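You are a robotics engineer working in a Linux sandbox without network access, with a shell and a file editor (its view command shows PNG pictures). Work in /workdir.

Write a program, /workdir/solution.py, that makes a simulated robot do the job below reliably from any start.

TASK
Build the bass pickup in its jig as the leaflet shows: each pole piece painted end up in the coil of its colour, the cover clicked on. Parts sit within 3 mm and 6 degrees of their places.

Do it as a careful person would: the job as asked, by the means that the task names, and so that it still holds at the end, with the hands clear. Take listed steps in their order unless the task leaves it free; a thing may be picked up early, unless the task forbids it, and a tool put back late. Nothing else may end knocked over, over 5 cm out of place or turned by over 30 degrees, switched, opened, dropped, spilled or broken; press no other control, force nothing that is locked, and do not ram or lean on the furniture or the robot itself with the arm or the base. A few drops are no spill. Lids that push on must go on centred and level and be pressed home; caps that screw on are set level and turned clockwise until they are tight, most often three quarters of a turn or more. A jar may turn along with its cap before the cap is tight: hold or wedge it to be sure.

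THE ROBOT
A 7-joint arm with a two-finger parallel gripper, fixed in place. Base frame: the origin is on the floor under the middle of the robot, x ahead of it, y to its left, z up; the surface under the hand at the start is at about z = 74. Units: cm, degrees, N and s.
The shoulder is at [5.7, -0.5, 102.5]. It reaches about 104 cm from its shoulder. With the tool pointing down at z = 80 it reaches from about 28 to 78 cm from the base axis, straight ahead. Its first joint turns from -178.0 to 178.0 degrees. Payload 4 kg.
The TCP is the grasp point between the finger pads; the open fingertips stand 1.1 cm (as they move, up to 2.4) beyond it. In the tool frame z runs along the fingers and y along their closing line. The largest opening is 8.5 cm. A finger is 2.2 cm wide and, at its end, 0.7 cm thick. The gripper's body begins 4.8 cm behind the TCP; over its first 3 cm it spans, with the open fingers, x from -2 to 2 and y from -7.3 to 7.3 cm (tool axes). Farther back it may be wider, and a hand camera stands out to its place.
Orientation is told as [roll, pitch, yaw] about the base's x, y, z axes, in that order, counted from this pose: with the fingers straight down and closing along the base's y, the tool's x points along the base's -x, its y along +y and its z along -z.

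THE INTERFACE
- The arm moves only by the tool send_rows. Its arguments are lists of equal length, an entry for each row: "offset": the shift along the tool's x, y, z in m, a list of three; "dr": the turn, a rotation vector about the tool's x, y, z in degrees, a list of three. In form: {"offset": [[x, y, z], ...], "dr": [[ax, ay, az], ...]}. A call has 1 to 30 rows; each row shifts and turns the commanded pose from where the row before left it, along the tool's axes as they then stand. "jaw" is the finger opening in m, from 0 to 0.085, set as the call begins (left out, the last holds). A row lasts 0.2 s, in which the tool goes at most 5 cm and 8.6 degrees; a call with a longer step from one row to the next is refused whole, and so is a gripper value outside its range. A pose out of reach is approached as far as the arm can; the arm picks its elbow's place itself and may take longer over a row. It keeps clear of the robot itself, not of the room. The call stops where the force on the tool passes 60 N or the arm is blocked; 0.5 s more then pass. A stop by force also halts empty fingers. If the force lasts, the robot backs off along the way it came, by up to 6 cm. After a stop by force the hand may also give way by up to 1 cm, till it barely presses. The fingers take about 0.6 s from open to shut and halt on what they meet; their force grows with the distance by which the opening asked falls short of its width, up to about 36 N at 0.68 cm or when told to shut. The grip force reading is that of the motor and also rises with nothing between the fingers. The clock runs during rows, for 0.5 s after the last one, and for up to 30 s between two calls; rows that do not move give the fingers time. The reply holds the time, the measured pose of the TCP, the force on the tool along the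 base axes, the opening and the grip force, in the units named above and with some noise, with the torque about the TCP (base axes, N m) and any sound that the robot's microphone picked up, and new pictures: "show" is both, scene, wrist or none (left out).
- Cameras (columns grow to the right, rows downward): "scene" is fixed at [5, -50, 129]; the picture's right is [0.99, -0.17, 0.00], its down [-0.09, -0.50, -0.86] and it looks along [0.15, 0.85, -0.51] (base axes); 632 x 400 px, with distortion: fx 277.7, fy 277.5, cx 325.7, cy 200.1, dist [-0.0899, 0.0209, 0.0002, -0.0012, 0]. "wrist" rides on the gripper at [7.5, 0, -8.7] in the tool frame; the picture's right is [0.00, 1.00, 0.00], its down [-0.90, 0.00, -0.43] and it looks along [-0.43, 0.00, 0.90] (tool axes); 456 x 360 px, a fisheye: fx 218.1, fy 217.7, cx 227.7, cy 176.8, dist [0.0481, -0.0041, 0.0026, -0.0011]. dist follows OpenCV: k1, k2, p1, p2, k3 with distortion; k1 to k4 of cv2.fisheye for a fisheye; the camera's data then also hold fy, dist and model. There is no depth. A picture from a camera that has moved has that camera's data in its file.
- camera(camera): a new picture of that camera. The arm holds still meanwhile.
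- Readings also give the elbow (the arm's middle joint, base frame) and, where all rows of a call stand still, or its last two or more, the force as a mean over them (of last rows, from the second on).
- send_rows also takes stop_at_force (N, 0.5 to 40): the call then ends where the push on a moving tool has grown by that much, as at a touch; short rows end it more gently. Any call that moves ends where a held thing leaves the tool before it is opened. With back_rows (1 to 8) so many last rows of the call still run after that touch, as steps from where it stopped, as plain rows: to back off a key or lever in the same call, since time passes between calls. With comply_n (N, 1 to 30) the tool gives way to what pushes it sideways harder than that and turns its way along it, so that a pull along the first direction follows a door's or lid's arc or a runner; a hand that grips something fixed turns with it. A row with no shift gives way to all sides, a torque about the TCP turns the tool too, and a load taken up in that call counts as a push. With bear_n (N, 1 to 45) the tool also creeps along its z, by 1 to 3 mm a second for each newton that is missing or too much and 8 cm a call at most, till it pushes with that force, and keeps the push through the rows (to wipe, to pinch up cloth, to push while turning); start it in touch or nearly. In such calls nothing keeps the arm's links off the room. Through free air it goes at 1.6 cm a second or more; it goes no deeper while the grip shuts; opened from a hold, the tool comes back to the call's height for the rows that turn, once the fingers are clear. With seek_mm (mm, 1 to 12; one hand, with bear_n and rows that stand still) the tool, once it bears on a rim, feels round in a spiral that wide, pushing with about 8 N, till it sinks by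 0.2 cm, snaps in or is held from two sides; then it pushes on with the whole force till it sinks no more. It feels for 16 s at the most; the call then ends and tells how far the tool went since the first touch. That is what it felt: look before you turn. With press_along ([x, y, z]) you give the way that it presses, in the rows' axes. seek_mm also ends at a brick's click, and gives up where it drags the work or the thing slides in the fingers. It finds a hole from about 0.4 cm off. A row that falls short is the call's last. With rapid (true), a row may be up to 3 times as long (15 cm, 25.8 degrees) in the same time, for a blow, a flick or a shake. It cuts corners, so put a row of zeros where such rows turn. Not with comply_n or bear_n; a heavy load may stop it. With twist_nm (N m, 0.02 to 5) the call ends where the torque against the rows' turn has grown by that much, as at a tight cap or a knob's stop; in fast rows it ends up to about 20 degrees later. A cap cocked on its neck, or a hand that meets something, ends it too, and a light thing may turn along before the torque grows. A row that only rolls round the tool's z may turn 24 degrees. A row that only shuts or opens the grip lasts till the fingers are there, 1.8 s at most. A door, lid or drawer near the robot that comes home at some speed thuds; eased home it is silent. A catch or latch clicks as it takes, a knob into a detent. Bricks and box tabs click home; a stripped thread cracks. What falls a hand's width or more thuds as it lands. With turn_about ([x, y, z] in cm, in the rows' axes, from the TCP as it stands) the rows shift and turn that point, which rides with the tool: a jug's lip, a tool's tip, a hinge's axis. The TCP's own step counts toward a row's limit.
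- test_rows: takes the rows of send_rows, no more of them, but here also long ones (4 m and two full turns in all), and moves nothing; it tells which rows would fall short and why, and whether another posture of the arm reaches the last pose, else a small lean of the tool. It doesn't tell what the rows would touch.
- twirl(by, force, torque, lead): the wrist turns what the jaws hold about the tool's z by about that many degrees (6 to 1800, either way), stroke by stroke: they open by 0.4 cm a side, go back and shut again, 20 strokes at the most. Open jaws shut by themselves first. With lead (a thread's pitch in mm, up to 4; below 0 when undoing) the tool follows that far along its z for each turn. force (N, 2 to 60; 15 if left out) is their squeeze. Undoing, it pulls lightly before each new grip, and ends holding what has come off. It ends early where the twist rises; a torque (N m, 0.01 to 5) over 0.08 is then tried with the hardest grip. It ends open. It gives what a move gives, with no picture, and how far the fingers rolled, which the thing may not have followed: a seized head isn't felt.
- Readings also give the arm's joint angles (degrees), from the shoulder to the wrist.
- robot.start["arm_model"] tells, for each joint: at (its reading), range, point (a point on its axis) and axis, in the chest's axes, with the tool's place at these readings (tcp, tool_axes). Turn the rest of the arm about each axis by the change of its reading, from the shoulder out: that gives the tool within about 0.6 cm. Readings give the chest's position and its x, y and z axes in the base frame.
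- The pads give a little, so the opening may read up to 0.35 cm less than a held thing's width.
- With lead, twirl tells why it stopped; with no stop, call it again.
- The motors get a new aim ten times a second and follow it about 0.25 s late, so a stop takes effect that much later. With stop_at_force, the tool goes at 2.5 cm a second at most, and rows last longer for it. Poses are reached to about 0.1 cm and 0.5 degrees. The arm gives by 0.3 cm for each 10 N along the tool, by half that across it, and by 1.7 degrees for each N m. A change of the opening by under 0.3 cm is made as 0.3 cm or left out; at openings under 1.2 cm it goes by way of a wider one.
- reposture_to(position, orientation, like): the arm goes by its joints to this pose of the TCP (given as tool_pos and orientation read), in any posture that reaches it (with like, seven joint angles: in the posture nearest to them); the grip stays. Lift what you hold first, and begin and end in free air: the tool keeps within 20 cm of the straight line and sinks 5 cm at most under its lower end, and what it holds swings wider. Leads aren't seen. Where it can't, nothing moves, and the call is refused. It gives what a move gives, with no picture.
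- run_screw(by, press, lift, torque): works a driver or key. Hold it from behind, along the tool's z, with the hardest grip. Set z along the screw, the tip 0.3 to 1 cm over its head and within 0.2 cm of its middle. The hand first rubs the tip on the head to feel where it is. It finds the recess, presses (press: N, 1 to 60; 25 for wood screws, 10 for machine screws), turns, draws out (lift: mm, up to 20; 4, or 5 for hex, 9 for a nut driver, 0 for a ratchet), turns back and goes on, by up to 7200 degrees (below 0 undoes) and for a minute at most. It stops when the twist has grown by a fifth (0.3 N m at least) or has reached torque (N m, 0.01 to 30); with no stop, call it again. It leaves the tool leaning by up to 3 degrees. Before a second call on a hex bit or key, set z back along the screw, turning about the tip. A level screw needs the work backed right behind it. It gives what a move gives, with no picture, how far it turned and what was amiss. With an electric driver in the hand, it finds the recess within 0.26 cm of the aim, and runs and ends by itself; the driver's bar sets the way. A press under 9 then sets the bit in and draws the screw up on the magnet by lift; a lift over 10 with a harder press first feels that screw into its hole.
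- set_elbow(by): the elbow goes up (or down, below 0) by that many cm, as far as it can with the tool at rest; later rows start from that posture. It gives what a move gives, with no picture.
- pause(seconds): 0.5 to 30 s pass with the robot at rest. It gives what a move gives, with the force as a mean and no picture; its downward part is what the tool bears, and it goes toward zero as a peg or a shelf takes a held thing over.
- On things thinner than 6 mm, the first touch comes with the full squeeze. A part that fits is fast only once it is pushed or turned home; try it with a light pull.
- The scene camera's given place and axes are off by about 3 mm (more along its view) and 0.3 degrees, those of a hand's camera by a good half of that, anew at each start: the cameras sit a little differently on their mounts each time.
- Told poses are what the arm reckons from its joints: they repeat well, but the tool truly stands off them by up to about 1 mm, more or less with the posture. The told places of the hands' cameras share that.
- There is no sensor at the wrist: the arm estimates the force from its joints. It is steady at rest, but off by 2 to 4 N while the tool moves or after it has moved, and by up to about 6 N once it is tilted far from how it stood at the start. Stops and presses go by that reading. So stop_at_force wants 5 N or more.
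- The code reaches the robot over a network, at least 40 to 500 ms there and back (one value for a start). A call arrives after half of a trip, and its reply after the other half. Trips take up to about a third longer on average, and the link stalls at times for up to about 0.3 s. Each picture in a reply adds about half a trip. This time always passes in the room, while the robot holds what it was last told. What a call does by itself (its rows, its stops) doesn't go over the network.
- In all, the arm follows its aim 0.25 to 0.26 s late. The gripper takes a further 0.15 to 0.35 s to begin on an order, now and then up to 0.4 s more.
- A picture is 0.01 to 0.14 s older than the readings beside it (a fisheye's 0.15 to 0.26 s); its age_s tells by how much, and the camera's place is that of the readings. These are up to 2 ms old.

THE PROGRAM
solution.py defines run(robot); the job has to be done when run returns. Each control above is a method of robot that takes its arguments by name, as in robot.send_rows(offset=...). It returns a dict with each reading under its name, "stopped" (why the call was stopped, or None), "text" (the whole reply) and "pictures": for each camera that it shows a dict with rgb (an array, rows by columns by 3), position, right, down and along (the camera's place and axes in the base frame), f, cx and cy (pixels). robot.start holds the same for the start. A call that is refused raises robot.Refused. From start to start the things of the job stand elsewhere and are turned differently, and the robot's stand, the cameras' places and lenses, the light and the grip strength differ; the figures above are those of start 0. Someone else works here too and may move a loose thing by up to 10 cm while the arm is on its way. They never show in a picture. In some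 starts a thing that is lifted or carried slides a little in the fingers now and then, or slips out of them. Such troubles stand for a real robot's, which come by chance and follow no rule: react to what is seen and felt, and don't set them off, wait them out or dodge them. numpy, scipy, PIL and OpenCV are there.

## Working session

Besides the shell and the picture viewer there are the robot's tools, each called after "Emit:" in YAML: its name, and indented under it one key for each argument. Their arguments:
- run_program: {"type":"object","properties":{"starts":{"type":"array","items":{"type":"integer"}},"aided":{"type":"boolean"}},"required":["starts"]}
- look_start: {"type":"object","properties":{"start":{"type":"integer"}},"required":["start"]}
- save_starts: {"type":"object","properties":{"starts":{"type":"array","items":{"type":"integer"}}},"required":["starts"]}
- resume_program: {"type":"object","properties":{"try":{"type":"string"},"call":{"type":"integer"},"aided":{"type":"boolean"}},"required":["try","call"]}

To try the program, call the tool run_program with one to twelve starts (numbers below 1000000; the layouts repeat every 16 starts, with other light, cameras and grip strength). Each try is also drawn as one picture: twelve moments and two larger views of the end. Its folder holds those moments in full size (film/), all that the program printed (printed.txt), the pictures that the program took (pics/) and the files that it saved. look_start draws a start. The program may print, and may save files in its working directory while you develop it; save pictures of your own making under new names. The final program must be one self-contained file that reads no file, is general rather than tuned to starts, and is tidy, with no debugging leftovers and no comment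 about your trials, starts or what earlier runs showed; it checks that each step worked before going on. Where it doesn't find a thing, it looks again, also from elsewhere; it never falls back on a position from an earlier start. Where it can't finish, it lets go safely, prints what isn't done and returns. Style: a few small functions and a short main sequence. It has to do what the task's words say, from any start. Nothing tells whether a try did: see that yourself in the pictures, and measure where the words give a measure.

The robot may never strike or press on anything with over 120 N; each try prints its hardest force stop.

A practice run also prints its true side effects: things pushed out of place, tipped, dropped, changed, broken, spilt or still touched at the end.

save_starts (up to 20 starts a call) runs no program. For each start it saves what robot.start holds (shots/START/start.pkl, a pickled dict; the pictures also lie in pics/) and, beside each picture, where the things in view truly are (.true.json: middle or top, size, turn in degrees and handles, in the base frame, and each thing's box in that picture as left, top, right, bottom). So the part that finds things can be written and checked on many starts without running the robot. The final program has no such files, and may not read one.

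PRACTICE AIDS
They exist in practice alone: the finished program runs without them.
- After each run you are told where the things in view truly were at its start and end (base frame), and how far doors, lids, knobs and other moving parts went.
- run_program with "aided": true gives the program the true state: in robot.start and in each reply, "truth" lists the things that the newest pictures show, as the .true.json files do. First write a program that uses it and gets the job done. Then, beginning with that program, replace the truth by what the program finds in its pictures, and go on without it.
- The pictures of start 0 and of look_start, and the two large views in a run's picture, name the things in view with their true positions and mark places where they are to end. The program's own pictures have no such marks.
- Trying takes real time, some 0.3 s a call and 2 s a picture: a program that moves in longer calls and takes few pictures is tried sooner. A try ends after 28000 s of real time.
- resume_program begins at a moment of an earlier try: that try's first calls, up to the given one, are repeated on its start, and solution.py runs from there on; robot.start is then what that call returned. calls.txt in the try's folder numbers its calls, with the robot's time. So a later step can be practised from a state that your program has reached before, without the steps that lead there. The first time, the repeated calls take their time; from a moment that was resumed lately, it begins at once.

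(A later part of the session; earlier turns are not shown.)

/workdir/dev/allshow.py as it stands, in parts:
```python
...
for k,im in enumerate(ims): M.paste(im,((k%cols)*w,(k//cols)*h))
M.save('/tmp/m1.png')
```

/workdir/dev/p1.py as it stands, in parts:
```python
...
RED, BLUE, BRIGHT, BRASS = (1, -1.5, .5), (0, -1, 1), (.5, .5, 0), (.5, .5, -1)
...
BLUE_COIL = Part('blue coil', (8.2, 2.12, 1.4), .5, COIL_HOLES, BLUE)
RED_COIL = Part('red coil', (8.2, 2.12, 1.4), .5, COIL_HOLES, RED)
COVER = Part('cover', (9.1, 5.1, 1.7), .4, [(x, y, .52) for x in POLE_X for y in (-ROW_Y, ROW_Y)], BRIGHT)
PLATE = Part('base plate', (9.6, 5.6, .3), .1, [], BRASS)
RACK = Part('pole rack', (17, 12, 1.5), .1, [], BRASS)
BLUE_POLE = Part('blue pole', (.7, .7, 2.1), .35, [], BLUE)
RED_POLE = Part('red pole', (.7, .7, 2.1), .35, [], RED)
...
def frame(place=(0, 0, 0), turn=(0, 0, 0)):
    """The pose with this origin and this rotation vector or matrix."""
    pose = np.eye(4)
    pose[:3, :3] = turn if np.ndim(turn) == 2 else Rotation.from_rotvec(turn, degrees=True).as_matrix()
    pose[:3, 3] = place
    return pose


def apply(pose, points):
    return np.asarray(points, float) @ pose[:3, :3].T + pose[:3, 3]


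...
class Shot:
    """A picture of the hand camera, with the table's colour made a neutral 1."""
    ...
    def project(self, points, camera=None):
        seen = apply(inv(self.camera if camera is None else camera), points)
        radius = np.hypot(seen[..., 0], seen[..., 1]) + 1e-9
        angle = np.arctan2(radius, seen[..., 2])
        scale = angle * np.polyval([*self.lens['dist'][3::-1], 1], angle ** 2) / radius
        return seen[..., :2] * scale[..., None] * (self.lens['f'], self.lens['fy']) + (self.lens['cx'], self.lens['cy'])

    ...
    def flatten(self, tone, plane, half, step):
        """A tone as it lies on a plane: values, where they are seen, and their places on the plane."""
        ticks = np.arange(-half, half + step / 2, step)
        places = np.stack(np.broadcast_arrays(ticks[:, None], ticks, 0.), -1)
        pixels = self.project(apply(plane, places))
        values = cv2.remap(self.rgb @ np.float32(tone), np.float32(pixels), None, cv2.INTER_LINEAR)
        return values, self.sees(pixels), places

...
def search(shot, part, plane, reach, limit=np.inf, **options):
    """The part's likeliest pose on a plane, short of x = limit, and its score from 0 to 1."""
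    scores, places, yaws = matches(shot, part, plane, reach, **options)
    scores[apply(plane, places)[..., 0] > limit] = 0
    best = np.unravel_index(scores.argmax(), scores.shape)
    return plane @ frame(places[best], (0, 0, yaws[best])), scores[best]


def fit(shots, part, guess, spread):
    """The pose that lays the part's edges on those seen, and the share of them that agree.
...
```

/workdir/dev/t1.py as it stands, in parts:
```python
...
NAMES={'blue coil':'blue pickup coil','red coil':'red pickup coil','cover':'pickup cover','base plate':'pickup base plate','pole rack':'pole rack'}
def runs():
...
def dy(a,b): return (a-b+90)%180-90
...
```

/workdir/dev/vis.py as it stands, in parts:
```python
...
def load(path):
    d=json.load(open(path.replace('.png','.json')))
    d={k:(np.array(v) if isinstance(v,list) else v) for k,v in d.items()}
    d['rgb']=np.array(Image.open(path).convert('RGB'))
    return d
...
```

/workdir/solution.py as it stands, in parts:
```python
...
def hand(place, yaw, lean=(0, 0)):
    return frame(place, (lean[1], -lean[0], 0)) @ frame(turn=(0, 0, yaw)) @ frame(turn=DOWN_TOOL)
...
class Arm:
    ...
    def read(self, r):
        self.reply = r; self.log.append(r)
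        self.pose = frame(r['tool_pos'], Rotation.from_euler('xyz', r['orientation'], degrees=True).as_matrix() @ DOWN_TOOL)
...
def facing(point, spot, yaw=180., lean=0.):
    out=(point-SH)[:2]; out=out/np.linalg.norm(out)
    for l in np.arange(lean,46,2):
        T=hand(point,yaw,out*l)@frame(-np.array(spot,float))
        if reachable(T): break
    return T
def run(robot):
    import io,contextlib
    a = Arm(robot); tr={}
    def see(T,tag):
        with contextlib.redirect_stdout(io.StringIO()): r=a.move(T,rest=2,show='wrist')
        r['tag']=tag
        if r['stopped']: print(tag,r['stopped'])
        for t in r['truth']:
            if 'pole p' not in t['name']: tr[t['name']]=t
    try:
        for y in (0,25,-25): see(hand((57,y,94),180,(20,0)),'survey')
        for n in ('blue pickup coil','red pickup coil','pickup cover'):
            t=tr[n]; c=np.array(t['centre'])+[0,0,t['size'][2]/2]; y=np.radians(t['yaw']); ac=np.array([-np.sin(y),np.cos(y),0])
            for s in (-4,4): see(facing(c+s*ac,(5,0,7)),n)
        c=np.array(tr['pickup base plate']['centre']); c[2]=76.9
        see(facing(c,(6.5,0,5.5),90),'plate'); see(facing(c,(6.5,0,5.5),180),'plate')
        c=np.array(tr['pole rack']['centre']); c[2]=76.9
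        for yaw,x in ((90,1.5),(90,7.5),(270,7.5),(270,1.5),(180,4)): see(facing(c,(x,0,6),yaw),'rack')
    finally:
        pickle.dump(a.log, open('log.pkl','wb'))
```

```bash
cd /workdir; cat > dev/t2.py <<'E'
from t1 import *
def calibrate(S,L):
    # rack -> dots
    rack,_=search(S[4],RACK,frame((*apply(S[4].tool,(4,0,6))[:2],75.3)),3)
    obs=[];cols=[]
    for k,(x,y) in enumerate(product((-6,-2,2,6),(-3,3))):
        g=rack@frame((x,y,1.6)); c=[]
        for s in S:
            best=max(((*search(s,p,g,.8,yaws=[0]),p) for p in (RED_POLE,BLUE_POLE)),key=lambda b:b[1])
            T,sh=fit([s],best[2],best[0],np.array([.3,.3,0,0,0,0]))
            c.append(best[2].name[0] if sh>.6 else '-')
            if sh>.6 and best[1]>.6: obs.append((s,k,s.project(T[:3,3]),T[:2,3]))
        cols.append(''.join(c))
    sp=np.array([.2,.2,.2,.2,.2,.2])
    def res(v):
        M=frame(v[:3]*sp[:3],v[3:6]*sp[3:]); P=np.c_[v[6:].reshape(-1,2),[76.9]*8]
        return np.r_[np.concatenate([s.project(P[k],s.told@M)-uv for s,k,uv,_ in obs])/.25,v[:6]]
    P0=np.array([np.mean([o[3] for o in obs if o[1]==k],0) for k in range(8)])
    r=least_squares(res,np.r_[np.zeros(6),P0.ravel()],loss='soft_l1')
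    P=r.x[6:].reshape(-1,2)
    return frame(r.x[:3]*sp[:3],r.x[3:6]*sp[3:]),r.x[:6]*sp,np.sqrt((r.fun[:-6]**2).mean())*.25,P,cols,len(obs)
if __name__=='__main__':
  out={}
  for n,L,tr,white in runs():
    S=[Shot(x,white,np.eye(4)) for x in L[12:17]]
    M,v,rms,P,cols,no=calibrate(S,L); out[n]=M
    Q=P.reshape(4,2,2)
    print(n,v,f'rms {rms:.2f}',no,' '.join(cols),P.mean(0)-tr['pole rack']['centre'][:2],norm(Q[3]-Q[0],axis=1),norm(Q[:,1]-Q[:,0],axis=1).mean().round(3))
  pickle.dump(out,open('/tmp/mounts.pkl','wb'))
E
cd dev; time python3 t2.py
```

```text
numpy/_core/fromnumeric.py:3860: RuntimeWarning: Mean of empty slice.
  return _methods._mean(a, axis=axis, dtype=dtype,
numpy/_core/_methods.py:144: RuntimeWarning: invalid value encountered in scalar divide
  ret = ret.dtype.type(ret / rcount)
Traceback (most recent call last):
  File "/workdir/dev/t2.py", line 26, in <module>
    M,v,rms,P,cols,no=calibrate(S,L); out[n]=M
                      ~~~~~~~~~^^^^^
  File "/workdir/dev/t2.py", line 18, in calibrate
    P0=np.array([np.mean([o[3] for o in obs if o[1]==k],0) for k in range(8)])
ValueError: setting an array element with a sequence. The requested array has an inhomogeneous shape after 1 dimensions. The detected shape was (8,) + inhomogeneous part.

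real	0m2.398s
user	0m2.525s
sys	0m0.064s
```

```bash
cd /workdir/dev; cat > /tmp/a.py <<'E'
import sys; sys.path.insert(0,'/workdir/dev')
from t1 import *
from PIL import Image
rows=[]
for n,L,tr,white in runs():
    if n not in (16,18,21,23,28,31): continue
    row=[]
    for i in (12,13,14,16):
        s=Shot(L[i],white,np.eye(4))
        ps=[t for t in L[i]['truth'] if 'pole p' in t['name']]
        ps.sort(key=lambda t:(t['name'],t['centre']))
        for t in (ps[0],ps[3],ps[4],ps[7]):
            uv=s.project(np.array([*t['centre'][:2],76.9])).round().astype(int)
            c=cv2.getRectSubPix(s.rgb,(24,24),tuple(map(float,uv))); c=cv2.resize(c,(96,96),interpolation=cv2.INTER_CUBIC)
            tone=c@np.float32(RED if 'red' in t['name'] else BLUE)
            row.append(np.vstack([c*130,np.repeat((128+tone*250)[...,None],3,2)]))
    rows.append(np.hstack(row))
Image.fromarray(np.vstack(rows).clip(0,255).astype(np.uint8)).save('/tmp/m1.png')
E
python3 /tmp/a.py
```

```text
(no output)
```

View /tmp/m1.png

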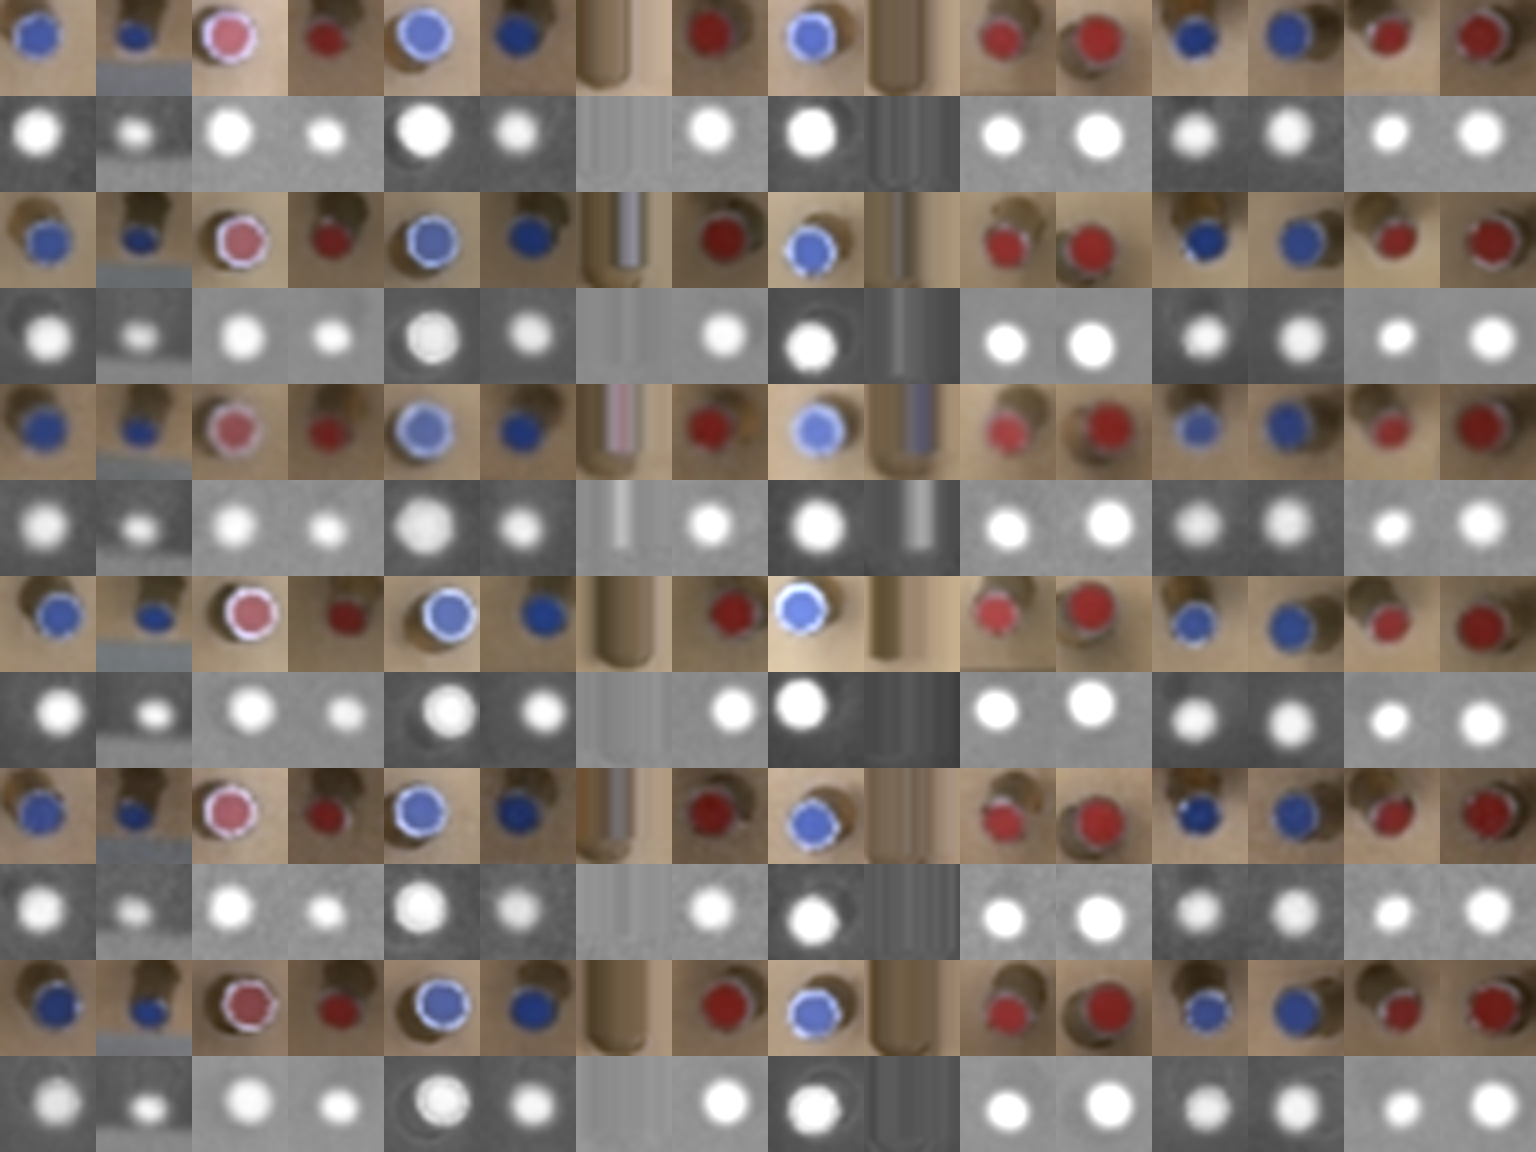

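```bash
cd /workdir/dev; cat >> p1.py <<'E'


def dots(shot, tone, plane, reach):
    """The middles of the painted pole ends that show on a plane."""
    values, seen, places = shot.flatten(tone, plane, reach + .8, .05)
    smooth = cv2.GaussianBlur(values, (0, 0), 3)
    peaks = (smooth == cv2.dilate(smooth, np.ones((25, 25)))) & (smooth > .12)
    radius = np.hypot(*np.mgrid[-16:17, -16:17]) * .05
    found = []
    for row, column in np.argwhere(peaks[16:-16, 16:-16]):
        near = np.s_[row:row + 33, column:column + 33]
        peak, around = smooth[near][16, 16], smooth[near][(radius > .7) & (radius < .8)]
        weights = np.clip(values[near] / peak - .4, 0, .3) * (radius < .65)
        if seen[near][radius < .5].all() and around.max() < .6 * peak and 50 < (weights > 0).sum() < 400:
            found.append(np.tensordot(weights, places[near], 2) / weights.sum())
    return apply(plane, np.reshape(found, (-1, 3)))
E
cat > t2.py <<'E'
from t1 import *
def calibrate(S,c):
    obs=[(s,s.project(p),p,t) for s in S for t in (RED,BLUE) for p in dots(s,t,frame((*c[:2],76.9)),9)]
    P0=[];C=[]
    for o in obs:
        if not any(norm(o[2]-p)<1.5 for p in P0): P0.append(o[2]); C.append('R' if o[3] is RED else 'B')
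    P0=np.array(P0); K=[norm(P0-o[2],axis=1).argmin() for o in obs]
    sp=np.array([.2,.2,.2,.2,.2,.2])
    def res(v):
        M=frame(v[:3]*sp[:3],v[3:6]*sp[3:]); P=np.c_[v[6:].reshape(-1,2),[76.9]*len(P0)]
        return np.r_[np.concatenate([o[0].project(P[k],o[0].told@M)-o[1] for o,k in zip(obs,K)])/.25,v[:6]]
    r=least_squares(res,np.r_[np.zeros(6),P0[:,:2].ravel()],loss='soft_l1')
    P=r.x[6:].reshape(-1,2)
    return frame(r.x[:3]*sp[:3],r.x[3:6]*sp[3:]),r.x[:6]*sp,np.sqrt((r.fun[:-6]**2).mean())*.25,P,''.join(C),len(obs)
if __name__=='__main__':
  out={}
  for n,L,tr,white in runs():
    S=[Shot(x,white,np.eye(4)) for x in L[12:17]]
    c=tr['pole rack']['centre']
    M,v,rms,P,cols,no=calibrate(S,c); out[n]=M
    v2=calibrate([S[0],S[2],S[4]],c)[1]
    print(n,v,f'rms {rms:.2f}',no,cols,P.mean(0)-c[:2],np.sort(norm(P-P.mean(0),axis=1)).reshape(2,-1).mean(1).round(3),v2-v)
  pickle.dump(out,open('/tmp/mounts.pkl','wb'))
E
time python3 t2.py
```

```text
16 [ 0.1   0.14  0.13  0.01  0.22 -0.3 ] rms 0.14 38 RRRRBBBB [ 0.04 -0.04] [3.59 6.69] [ 0.    0.01 -0.04 -0.01 -0.   -0.08]
17 [-0.03 -0.06  0.1  -0.18  0.01 -0.06] rms 0.21 37 RRRRBBBB [-0.03 -0.02] [3.6 6.7] [-0.01  0.01 -0.01  0.02 -0.03  0.15]
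18 [ 0.03 -0.02 -0.12  0.07 -0.21  0.45] rms 0.66 38 RRRRBBBB [-0.01 -0.08] [3.63 6.71] [ 0.07  0.01  0.36  0.38 -0.33  1.16]
19 [-0.04  0.11  0.08 -0.05  0.09  0.23] rms 0.27 39 RRRRBBBB [0.11 0.01] [3.6  6.69] [ 0.    0.   -0.1  -0.07 -0.09  0.37]
20 [-0.08 -0.01  0.06 -0.13  0.21 -0.21] rms 0.26 37 RRRRBBBB [-0.01  0.08] [3.59 6.68] [ 0.04 -0.   -0.1  -0.07 -0.19  0.23]
21 [-0.02 -0.07  0.19 -0.08  0.19  0.05] rms 0.25 36 RRRRBBBB [ 0.07 -0.  ] [3.61 6.72] [ 0.02  0.04 -0.2  -0.07 -0.09 -0.13]
22 [-0.05 -0.01 -0.06 -0.13  0.2  -0.18] rms 0.17 36 RRRRBBBB [-0.09 -0.11] [3.58 6.67] [ 0.02 -0.02 -0.   -0.06 -0.06  0.04]
23 [-0.06  0.14  0.13 -0.14  0.18 -0.02] rms 0.26 38 RRRRBBBB [-0.23  0.05] [3.6  6.69] [ 0.04  0.05 -0.17  0.01 -0.   -0.47]
24 [ 0.11  0.07  0.17 -0.1   0.27  0.01] rms 0.20 38 RRRRBBBB [-0.03 -0.05] [3.58 6.66] [ 0.02 -0.   -0.07 -0.1  -0.04 -0.05]
25 [ 0.01  0.26 -0.09 -0.15  0.03  0.13] rms 0.19 38 RRRRBBBB [0.02 0.04] [3.59 6.68] [ 0.02  0.02  0.    0.01 -0.01 -0.15]
26 [-0.05  0.17 -0.24 -0.11  0.1  -0.08] rms 0.17 38 RRRRBBBB [-0.04 -0.05] [3.59 6.69] [ 0.    0.03 -0.02  0.07  0.01 -0.  ]
27 [ 0.    0.05 -0.14 -0.09  0.09 -0.09] rms 0.28 39 RRRRBBBB [0.03 0.04] [3.58 6.67] [-0.02  0.03 -0.11 -0.01  0.01 -0.05]
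28 [ 0.12 -0.06  0.07  0.04  0.01 -0.18] rms 0.14 36 RRRRBBBB [ 0.05 -0.1 ] [3.59 6.68] [-0.01  0.   -0.02  0.01 -0.05  0.26]
29 [-0.02  0.13 -0.1  -0.02  0.04  0.07] rms 0.20 38 RRRRBBBB [-0.04 -0.  ] [3.6  6.68] [ 0.   -0.01  0.05  0.01 -0.05  0.3 ]
30 [-0.12 -0.03  0.21  0.09  0.06  0.21] rms 0.18 37 RRRRBBBB [-0.   -0.06] [3.58 6.67] [ 0.    0.03 -0.18 -0.07 -0.04 -0.12]
31 [-0.11 -0.1   0.2  -0.    0.08  0.18] rms 0.17 36 RRRRBBBB [-0.03 -0.04] [3.61 6.72] [ 0.02  0.02 -0.05  0.03 -0.04 -0.03]
real	0m12.707s
user	0m12.471s
sys	0m0.633s
```

```bash
cd /workdir/dev; cat > /tmp/a.py <<'E'
import sys; sys.path.insert(0,'/workdir/dev')
from t1 import *
Ms=pickle.load(open('/tmp/mounts.pkl','rb'))
for n,L,tr,white in runs():
    if n not in (18,19,27): continue
    S=[Shot(x,white,Ms[n]) for x in L[12:17]]; c=tr['pole rack']['centre']
    D=[np.vstack([dots(s,t,frame((*c[:2],76.9)),9) for t in (RED,BLUE)]) for s in S]
    P=np.array([np.median([d[norm(d-p,axis=1).argmin()] for d in D if norm(d-p,axis=1).min()<1],0) for p in D[4]])
    print(n, [x['tool_pos'] for x in L[12:17]])
    for s,d in zip(S,D):
        print('  ',' '.join(('%4.0f%4.0f |'%tuple(100*(d[norm(d-p,axis=1).argmin()]-p)[:2]) if norm(d-p,axis=1).min()<1 else '         |') for p in P))
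E
python3 /tmp/a.py
```

```text
18 [[65.96, 25.47, 83.04], [65.87, 31.4, 82.86], [65.87, 16.46, 82.86], [65.9, 22.47, 82.9], [61.91, 24.0, 82.98]]
     -3   1 |    3  14 |    3   0 |    7   5 |    0   2 |    0   8 |    1  -5 |    8   7 |
            |   -9   0 |  -10   0 |  -10   0 |   -6   0 |   -7   0 |          |  -11  -0 |
     -3  -1 |          |  -12   1 |  -15   1 |   -7  -3 |  -12  -4 |   -8   3 |          |
      3   1 |    0  -1 |    0  -2 |    0  -2 |    3   0 |    1   2 |   -1   3 |   -0   0 |
      5  -2 |   -0  -0 |    2  -3 |    2  -2 |    5  -3 |    4  -1 |    4  -3 |    0  -1 |
19 [[66.27, 31.29, 82.91], [66.22, 37.24, 82.89], [66.27, 22.34, 82.91], [66.22, 28.33, 82.92], [62.28, 29.87, 82.96]]
     -0   0 |    0   0 |    0   1 |    0   2 |    0  -1 |   -1  -1 |    1   1 |   -0  -1 |
            |   -1  -2 |   -3   0 |   -2   0 |   -1   1 |    0   0 |          |   -2  -1 |
     -0  -0 |          |   -1  -2 |   -0  -1 |   -1   0 |   -0  -1 |   -1  -1 |          |
      0  -1 |   -0  -0 |    1  -5 |    2  -3 |    0  -0 |    0   1 |   -1  -1 |    1   1 |
      4   1 |    1   2 |    1   1 |    1   2 |    4   2 |    3   2 |    3   2 |    0   2 |
27 [[60.73, 16.02, 82.92], [60.7, 21.96, 82.88], [60.74, 7.01, 82.92], [60.68, 13.01, 82.89], [56.72, 14.46, 82.9]]
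     -0   0 |   -0  -1 |   -3  -0 |   -1  -1 |   -1  -4 |   -2  -3 |   -2   0 |   -1  -3 |
            |    3   1 |    2   0 |    4   0 |    2   1 |    3  -2 |          |    5   1 |
      1   1 |          |    1   1 |    3   0 |    3   2 |    3   0 |    2  -0 |          |
     -2  -0 |    0  -1 |   -2  -2 |   -0  -1 |   -2   0 |   -1   1 |   -2   0 |   -0  -0 |
      0  -1 |   -0   2 |    0   0 |    0   0 |    0  -2 |    0   1 |    2  -0 |    0   0 |
```

```bash
cd /workdir/dev; python3 - <<'E'
from t1 import *
for n,L,tr,white in runs():
    if n in (18,19):
        for x in L[11:17]: print(n,x['time'],x['tool_pos'],x['orientation'],x['joint angles'],x['pictures']['wrist']['age_s'],x['ft_force'])
E
cd ..; python3 - <<'E'
s=open('solution.py').read()
i=s.index("        for y in (0,25,-25)"); j=s.index("    finally:")
s=s[:i]+"""        see(hand((57,10,94),180,(20,0)),'survey')
        c=np.array(tr['pole rack']['centre']); c[2]=76.9
        for yaw,x in ((180,4),(90,1.5),(90,7.5),(270,7.5),(270,1.5),(180,4)):
            see(facing(c,(x,0,6),yaw),'rack'); a.read(robot.camera(camera='wrist')); robot.pause(seconds=2); a.read(robot.camera(camera='wrist'))
"""+s[j:]
open('solution.py','w').write(s)
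E
```

```text
18 32.7 [59.51, 2.94, 82.4] [0.1, 0.2, -180.0] [23.3, 47.0, 35.6, 86.2, -30.6, 56.5, 20.7] 0.185 [-0.3, -0.4, 0.0]
18 36.6 [65.96, 25.47, 83.04] [0.0, 0.1, 89.8] [41.8, 64.8, 54.3, 53.7, -48.1, 79.9, -90.4] 0.169 [0.4, 0.8, 0.9]
18 38.2 [65.87, 31.4, 82.86] [0.1, 0.1, 89.9] [43.0, 67.9, 53.2, 43.8, -48.2, 83.6, -99.2] 0.163 [0.0, 1.2, -2.3]
18 44.9 [65.87, 16.46, 82.86] [0.2, -0.1, -89.9] [24.6, 54.1, 20.8, 63.4, -18.3, 65.3, 85.8] 0.167 [-0.5, 0.5, -1.3]
18 46.6 [65.9, 22.47, 82.9] [0.3, -0.1, -89.8] [28.8, 56.6, 20.2, 57.5, -17.9, 68.4, 79.5] 0.158 [0.5, 0.4, -1.3]
18 50.5 [61.91, 24.0, 82.98] [-0.2, 0.2, -179.8] [41.2, 55.7, 40.0, 67.5, -35.0, 68.2, -1.2] 0.189 [0.6, -1.4, -1.2]
19 32.1 [59.44, 7.88, 82.41] [0.2, 0.0, 179.9] [6.9, 44.2, -2.4, 83.9, 2.4, 52.1, -10.2] 0.2 [-0.6, -0.7, 0.0]
19 36.0 [66.27, 31.29, 82.91] [0.3, 0.0, 90.2] [33.3, 63.5, 20.1, 41.4, -18.5, 77.4, -109.7] 0.197 [-1.0, -0.5, 0.2]
19 37.6 [66.22, 37.24, 82.89] [0.3, 0.0, 90.2] [35.4, 70.4, 20.1, 25.3, -19.1, 86.0, -116.7] 0.198 [-0.3, -0.9, -0.3]
19 44.0 [66.27, 22.34, 82.91] [0.0, -0.2, -90.1] [14.9, 57.6, -13.6, 54.9, 12.5, 68.8, 62.9] 0.192 [-0.1, -0.8, 0.3]
19 45.6 [66.22, 28.33, 82.92] [0.0, 0.0, -90.1] [20.6, 61.2, -13.3, 46.7, 12.2, 73.2, 59.3] 0.193 [0.6, -1.4, 0.5]
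19 49.5 [62.28, 29.87, 82.96] [-0.1, 0.1, 180.0] [30.0, 55.6, 5.2, 57.6, -4.7, 66.9, -25.2] 0.2 [-0.4, -0.3, -0.4]
```

Emit:
run_program:
  starts: [18]
  aided: true

```text
start 18: the program crashed; ended at 9 s after 3 calls; force stops 0; side effects: none; picture: runs/010_start18/film.png
truly, at the start (base frame, cm): red pickup coil middle [54.9, -8.6, 75.1], turned -140.0 degrees; blue pickup coil middle [73.0, -16.9, 75.5], turned 139.0 degrees; blue tipped pole piece middle [69.0, 18.0, 75.8], turned -90.0 degrees; pickup cover middle [66.0, -9.3, 75.5], turned 179.0 degrees
truly, at the end (base frame, cm): red pickup coil middle [54.9, -8.6, 75.1], turned -140.0 degrees; red tipped pole piece middle [63.0, 30.0, 75.8], turned -90.0 degrees; red tipped pole piece middle [63.0, 18.0, 75.8], turned -90.0 degrees; red tipped pole piece middle [69.0, 26.0, 75.8], turned -90.0 degrees; red tipped pole piece middle [69.0, 22.0, 75.8], turned -90.0 degrees; blue pickup coil middle [73.0, -16.9, 75.5], turned 139.0 degrees; blue tipped pole piece middle [63.0, 26.0, 75.8], turned -90.0 degrees; blue tipped pole piece middle [63.0, 22.0, 75.8], turned -90.0 degrees; blue tipped pole piece middle [69.0, 30.0, 75.8], turned -90.0 degrees; blue tipped pole piece middle [69.0, 18.0, 75.8], turned -90.0 degrees; pickup cover middle [66.0, -9.3, 75.5], turned 179.0 degrees; pole rack middle [66.0, 24.0, 74.7], turned -90.0 degrees; pickup base plate middle [66.0, 3.0, 77.2], turned -90.0 degrees; pickup jig middle [66.0, 3.0, 75.6], turned -90.0 degrees; t-shirt middle [64.8, 50.5, 75.1], its own corners (two of the hem, then the upper outer ends) [[80.5, 55.1, 74.9], [80.5, 45.9, 75.0], [70.3, 40.5, 75.0], [70.3, 60.6, 75.0]], the middle of its top edge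 [83.1, 50.5, 74.2], 29% lying open; pickup leaflet middle [90.8, 4.4, 87.3], turned -95.0 degrees
Traceback (most recent call last):
  File "solution.py", line 78, in run
    see(facing(c,(x,0,6),yaw),'rack'); a.read(robot.camera(camera='wrist')); robot.pause(seconds=2); a.read(robot.camera(camera='wrist'))
                                       ~~~~~~^^^^^^^^^^^^^^^^^^^^^^^^^^^^^^
  File "solution.py", line 36, in read
    self.pose = frame(r['tool_pos'], Rotation.from_euler('xyz', r['orientation'], degrees=True).as_matrix() @ DOWN_TOOL)
                      ~^^^^^^^^^^^^
KeyError: 'tool_pos'
```

```bash
cd /workdir; sed -i "s/; a.read(robot.camera(camera='wrist')); robot.pause(seconds=2); a.read(robot.camera(camera='wrist'))/; see(a.aim,'again'); robot.pause(seconds=2); see(a.aim,'again')/" solution.py; tail -6 solution.py
```

```text
        see(hand((57,10,94),180,(20,0)),'survey')
        c=np.array(tr['pole rack']['centre']); c[2]=76.9
        for yaw,x in ((180,4),(90,1.5),(90,7.5),(270,7.5),(270,1.5),(180,4)):
            see(facing(c,(x,0,6),yaw),'rack'); see(a.aim,'again'); robot.pause(seconds=2); see(a.aim,'again')
    finally:
        pickle.dump(a.log, open('log.pkl','wb'))
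```

Emit:
run_program:
  starts: [18]
  aided: true

```text
start 18: the program ran to its end; ended at 60 s after 25 calls; force stops 0; side effects: none; picture: runs/011_start18/film.png
truly, at the start (base frame, cm): red pickup coil middle [54.9, -8.6, 75.1], turned -140.0 degrees; blue pickup coil middle [73.0, -16.9, 75.5], turned 139.0 degrees; blue tipped pole piece middle [69.0, 18.0, 75.8], turned -90.0 degrees; pickup cover middle [66.0, -9.3, 75.5], turned 179.0 degrees
truly, at the end (base frame, cm): red pickup coil middle [54.9, -8.6, 75.1], turned -140.0 degrees; red tipped pole piece middle [63.0, 30.0, 75.8], turned -90.0 degrees; red tipped pole piece middle [63.0, 18.0, 75.8], turned -90.0 degrees; red tipped pole piece middle [69.0, 26.0, 75.8], turned -90.0 degrees; red tipped pole piece middle [69.0, 22.0, 75.8], turned -90.0 degrees; blue pickup coil middle [73.0, -16.9, 75.5], turned 139.0 degrees; blue tipped pole piece middle [63.0, 26.0, 75.8], turned -90.0 degrees; blue tipped pole piece middle [63.0, 22.0, 75.8], turned -90.0 degrees; blue tipped pole piece middle [69.0, 30.0, 75.8], turned -90.0 degrees; blue tipped pole piece middle [69.0, 18.0, 75.8], turned -90.0 degrees; pickup cover middle [66.0, -9.3, 75.5], turned 179.0 degrees; pole rack middle [66.0, 24.0, 74.7], turned -90.0 degrees; pickup base plate middle [66.0, 3.0, 77.2], turned -90.0 degrees; pickup jig middle [66.0, 3.0, 75.6], turned -90.0 degrees; t-shirt middle [64.8, 50.5, 75.1], its own corners (two of the hem, then the upper outer ends) [[80.5, 55.1, 74.9], [80.5, 45.9, 75.0], [70.3, 40.5, 75.0], [70.3, 60.6, 75.0]], the middle of its top edge [83.1, 50.5, 74.2], 29% lying open; pickup leaflet middle [90.8, 4.4, 87.3], turned -95.0 degrees
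```

```bash
cd /workdir/dev; cat > /tmp/a.py <<'E'
import sys; sys.path.insert(0,'/workdir/dev')
from t1 import *
Ms=pickle.load(open('/tmp/mounts.pkl','rb'))
L=pickle.load(open(sorted(glob.glob('/workdir/runs/*_start18'))[-1]+'/log.pkl','rb'))
white=np.median(L[1]['pictures']['wrist']['rgb'][40:300,60:400].reshape(-1,3),0)
S=[Shot(x,white,Ms[18]) for x in L[2:]]; c=(66,24)
D=[np.vstack([dots(s,t,frame((*c[:2],76.9)),9) for t in (RED,BLUE)]) for s in S]
P=np.array([np.median([d[norm(d-p,axis=1).argmin()] for d in D if norm(d-p,axis=1).min()<1],0) for p in D[0]])
for x,s,d in zip(L[2:],S,D):
    print(' '.join(('%4.0f%4.0f |'%tuple(100*(d[norm(d-p,axis=1).argmin()]-p)[:2]) if norm(d-p,axis=1).min()<1 else '         |') for p in P),x['tool_pos'],x['orientation'])
E
python3 /tmp/a.py
```

```text
  -0  -3 |   -0   0 |    0  -3 |   -0  -2 |    1  -1 |    1  -0 |    0  -4 |    1   1 | [62.0, 24.02, 82.87] [0.0, 0.0, 180.0]
   1  -3 |    0  -1 |    1  -2 |    0  -2 |    2  -0 |    2  -1 |    1  -2 |    1  -0 | [62.0, 24.01, 82.9] [0.0, 0.0, 180.0]
   1  -2 |    0   0 |    1  -1 |    1  -1 |    3   0 |    2   0 |    1  -1 |    1   0 | [62.0, 24.01, 82.9] [0.0, 0.0, 180.0]
  -1  -0 |   -1   3 |    0   2 |    1   2 |   -1  -1 |   -1   0 |    1   0 |    1   0 | [66.03, 25.54, 82.88] [-0.1, 0.1, 90.0]
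  -0   0 |   -0   1 |   -0   0 |    1   0 |   -1  -1 |   -1  -0 |   -1  -1 |    0  -1 | [66.03, 25.54, 82.89] [-0.1, 0.1, 90.1]
  -1   1 |    0   2 |    0   2 |    1   2 |   -1  -0 |   -1   0 |   -1   0 |    1   1 | [66.03, 25.54, 82.89] [-0.1, 0.1, 90.1]
         |   -5  -2 |   -7  -2 |   -6  -2 |   -7  -2 |   -6  -2 |          |   -6  -2 | [66.01, 31.58, 82.87] [-0.1, 0.1, 90.1]
         |   -6  -0 |   -7  -0 |   -7  -0 |   -8   1 |   -7  -1 |          |   -6  -0 | [66.02, 31.56, 82.89] [-0.1, 0.1, 90.1]
         |   -7  -0 |   -7  -0 |   -7  -0 |   -8   1 |   -7  -1 |          |   -7   0 | [66.02, 31.56, 82.89] [-0.1, 0.1, 90.1]
   7   9 |          |    4   5 |    4   2 |    7   6 |    6   6 |    3   9 |          | [66.0, 16.59, 82.85] [0.1, 0.0, -90.2]
   5   4 |          |    6   4 |    6   4 |    6   4 |    6   3 |    6   5 |          | [66.0, 16.59, 82.86] [0.2, 0.0, -90.2]
   5   4 |          |    6   4 |    6   4 |    6   4 |    3   6 |    5   5 |          | [66.0, 16.59, 82.86] [0.2, 0.0, -90.2]
  -1   5 |    1   3 |   -1   3 |    0   2 |   -1   6 |   -1   5 |   -1   8 |    1   6 | [66.01, 22.59, 82.86] [0.2, 0.0, -90.2]
  -1   7 |    1   5 |   -2   5 |   -1   3 |   -1   7 |   -1   7 |   -3  11 |   -0   6 | [66.01, 22.58, 82.87] [0.2, 0.0, -90.2]
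  -1   7 |    1   5 |   -2   4 |   -1   3 |   -1   7 |   -1   7 |   -3  11 |   -0   6 | [66.01, 22.58, 82.87] [0.2, 0.0, -90.2]
   0  -3 |   -0  -3 |    0  -4 |   -1  -4 |    1  -2 |    1  -3 |    0  -3 |   -0  -3 | [62.04, 24.09, 82.89] [-0.2, 0.0, 180.0]
   0  -2 |    1  -2 |   -0  -4 |   -1  -3 |    1  -2 |    1  -2 |   -1  -2 |   -0  -3 | [62.04, 24.09, 82.87] [-0.2, 0.0, -180.0]
   0  -2 |    1  -2 |   -0  -4 |   -1  -3 |    1  -2 |    1  -2 |   -0  -2 |    0  -3 | [62.04, 24.09, 82.87] [-0.2, 0.0, -180.0]
```

```bash
cd /workdir/dev; cat > t3.py <<'E'
from t1 import *
Ms=pickle.load(open('/tmp/mounts.pkl','rb'))
LOOSE=np.array([.5,.5,.6,12,4,4])
def tilt(T): return np.degrees(np.arccos(T[2,2]))
if __name__=='__main__':
  for n,L,tr,white in runs():
    S=[Shot(x,white,Ms[n]) for x in L[:12]]; out=f'{n}'; t0=time.time()
    for part,i,z in ((BLUE_COIL,4,76.1),(RED_COIL,6,76.1),(COVER,8,76.4)):
        t=tr[NAMES[part.name]]
        T,sc=search(S[i],part,frame((*t['centre'][:2],z)),3)
        T,s1=fit(S[i:i+1],part,T,LOOSE)
        T,s2=fit(S[i:i+2],part,T,LOOSE)
        e=apply(T,(0,0,-part.size[2]/2))-t['centre']
        out+=' | %2.0f %3.0f %3.0f e%4.0f%4.0f%4.0f y%5.1f t%4.1f/%2d'%(sc*100,s1*100,s2*100,*(e*100),dy(yaw(T),t['yaw']),tilt(T),t['tilt'])
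    t=tr['pickup base plate']; out+=' ||'
    for i in (10,11):
        T,sc=search(S[i],PLATE,frame((*t['centre'][:2],76.9)),2)
        T,s1=fit(S[i:i+1],PLATE,T,np.array([.3,.3,.2,0,0,3]))
        out+=' %2.0f %3.0f e%4.0f%4.0f%4.0f y%4.1f'%(sc*100,s1*100,*((T[:3,3]-[*t['centre'][:2],76.9])*100),dy(yaw(T),t['yaw']))
    print(out,'%.1f'%(time.time()-t0))
E
python3 t3.py
```

```text
16 | 93 100 100 e  -4  -1  -2 y  0.0 t 0.2/ 0 | 96 100  99 e  -1  -4   1 y -0.4 t 0.5/ 0 | 64 100 100 e  -2  -4   5 y  0.4 t 0.0/ 0 || 85  69 e   2  -6  41 y 0.1 81  66 e   1  -5  34 y 0.4 0.7
17 | 95 100  96 e  -6  -5  -2 y -0.5 t 0.5/ 0 | 89  97  98 e  -4  -8  -6 y -0.4 t24.4/26 | 71 100 100 e  -3  -4   8 y  0.2 t 0.2/ 0 || 88  62 e  -1 -15  23 y-0.3 78  77 e   0 -17  16 y 0.2 0.7
18 | 88 100 100 e   3 -11   5 y -0.7 t 0.4/ 0 | 91  94  98 e   5  -8   3 y -0.9 t26.1/27 | 70 100  90 e   0  -8   7 y -0.5 t15.4/16 || 86  69 e  -6 -17  22 y-0.7 78  71 e   5 -21  27 y-0.4 0.7
19 | 89 100 100 e   7  -2  -1 y -0.2 t 0.4/ 0 | 93  99  99 e   9   1  -6 y -0.2 t 1.5/ 0 | 63  99 100 e   2   2  -1 y -0.1 t 5.7/ 6 || 85  65 e  10  -0  43 y 0.1 77  72 e  14 -10  28 y 0.0 0.7
20 | 86  94  96 e   6  10  -1 y -0.2 t11.5/12 | 93  98  96 e   2   7  -2 y -0.5 t 1.8/ 0 | 64 100 100 e   2   6   6 y  0.3 t 0.2/ 0 || 88  63 e   2   9  40 y-0.1 76  72 e  -2  -2  18 y-0.0 0.8
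21 | 90 100  89 e   4  -1   5 y  0.1 t 1.1/ 0 | 90  94  88 e   6   1   7 y  0.1 t 1.1/ 0 | 64  98  94 e   7  -1  13 y  0.1 t 0.3/ 0 || 86  66 e  11   2  21 y-0.2 77  67 e   5  11   9 y 0.3 0.7
22 | 87 100  97 e -15 -12  -6 y  0.1 t 0.7/ 0 | 91 100  99 e -12  -8   1 y  0.1 t 0.8/ 0 | 71 100  90 e -16 -11  -6 y  0.3 t 0.7/ 0 || 88  71 e  -8  -9  45 y 0.1 76  74 e  -3  -9  39 y 0.1 0.7
23 | 90 100  99 e -13  20   4 y  0.3 t 0.2/ 0 | 90 100  99 e -15  23  -2 y  0.4 t 0.4/ 0 | 72 100  95 e -19  17  -1 y  0.3 t 0.9/ 0 || 88  58 e -15   8  24 y 0.1 75  78 e -18   7  18 y-0.1 0.8
24 | 91 100 100 e  -8  -3  -8 y  0.1 t 0.3/ 0 | 92 100  98 e  -7  -1 -14 y  0.1 t 0.2/ 0 | 62 100  99 e  -8  -4  -5 y  0.5 t 0.4/ 0 || 86  72 e  -3  -3  43 y 0.2 76  69 e  -6  -9  13 y-0.5 0.7
25 | 88 100 100 e  -2   6  -5 y -0.1 t15.8/17 | 91  99  83 e   3   5   5 y -0.2 t 1.5/ 0 | 72 100  99 e  -2   4  -2 y -0.2 t 0.6/ 0 || 88  72 e   1  -2  20 y-0.4 79  64 e   4   1  31 y-0.3 0.7
26 | 92 100 100 e  -4  -3  10 y  0.3 t13.5/13 | 87  99  95 e -12  -5 -10 y  0.2 t 9.4/10 | 66 100  99 e  -6  -4   3 y  0.5 t 0.1/ 0 || 86  75 e  -5 -12  13 y-0.3 77  66 e  -5   4  17 y 0.2 0.6
27 | 92 100 100 e  -1   1   1 y  0.4 t 0.6/ 0 | 94  99  96 e  -3   2 -11 y  0.3 t 0.8/ 0 | 64  99  99 e  -2   1   8 y  0.4 t 0.2/ 0 || 89  70 e   3   1  27 y 0.2 76  72 e   4  -5   9 y 0.4 0.6
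28 | 90 100 100 e   5 -11  -1 y  0.2 t 0.7/ 0 | 94 100  98 e   2  -9  -2 y  0.2 t 0.5/ 0 | 69  94  96 e   4 -10   5 y  0.4 t 0.7/ 0 || 88  62 e   1 -23  18 y 0.0 80  66 e   5 -15  12 y 0.5 0.7
29 | 93 100  91 e  -5  -5  -6 y -0.2 t 0.3/ 0 | 90  96  97 e -10  -4  -2 y -0.1 t10.0/10 | 68 100  92 e  -6  -0  -0 y -0.2 t 1.0/ 0 || 88  70 e  -3  -5  38 y-0.2 76  75 e  -4 -11  19 y-0.2 0.6
30 | 92 100  88 e  -3  -5 -15 y  0.3 t 1.3/ 0 | 95 100  98 e  -2 -10  -9 y  0.3 t 0.4/ 0 | 68 100  72 e  -5 -12  16 y  0.2 t 1.0/ 0 || 88  67 e  -0 -15  19 y 0.2 82  73 e   3  -7  36 y 0.1 0.7
31 | 93 100 100 e  -5  -2   9 y -0.0 t 0.1/ 0 | 94 100 100 e  -0  -1   3 y  0.4 t 0.8/ 0 | 62 100 100 e  -2  -0  10 y  0.4 t 0.0/ 0 || 85  72 e  -4 -13  24 y-0.1 77  76 e  -1 -11  24 y-0.4 0.6
```

```bash
cd /workdir/dev; cat > /tmp/a.py <<'E'
import sys; sys.path.insert(0,'/workdir/dev')
from t1 import *
from PIL import Image
Ms=pickle.load(open('/tmp/mounts.pkl','rb'))
ims=[]
for n,L,tr,white in runs():
    if n not in (16,19,25,28): continue
    for i in (10,11):
        s=Shot(L[i],white,Ms[n]); c=tr['pickup base plate']['centre']
        xs=np.arange(3.8,-3.8,-.016); ys=np.arange(6,-6,-.016)
        X=np.stack(np.broadcast_arrays(c[0]+xs[:,None],c[1]+ys,76.9),-1)
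        ims.append(cv2.remap(s.rgb,np.float32(s.project(X)),None,cv2.INTER_CUBIC)*120)
Image.fromarray(np.vstack([np.hstack(ims[k:k+2]) for k in (0,2,4)]).clip(0,255).astype(np.uint8)).save('/tmp/m1.png')
E
python3 /tmp/a.py
```

```text
(no output)
```

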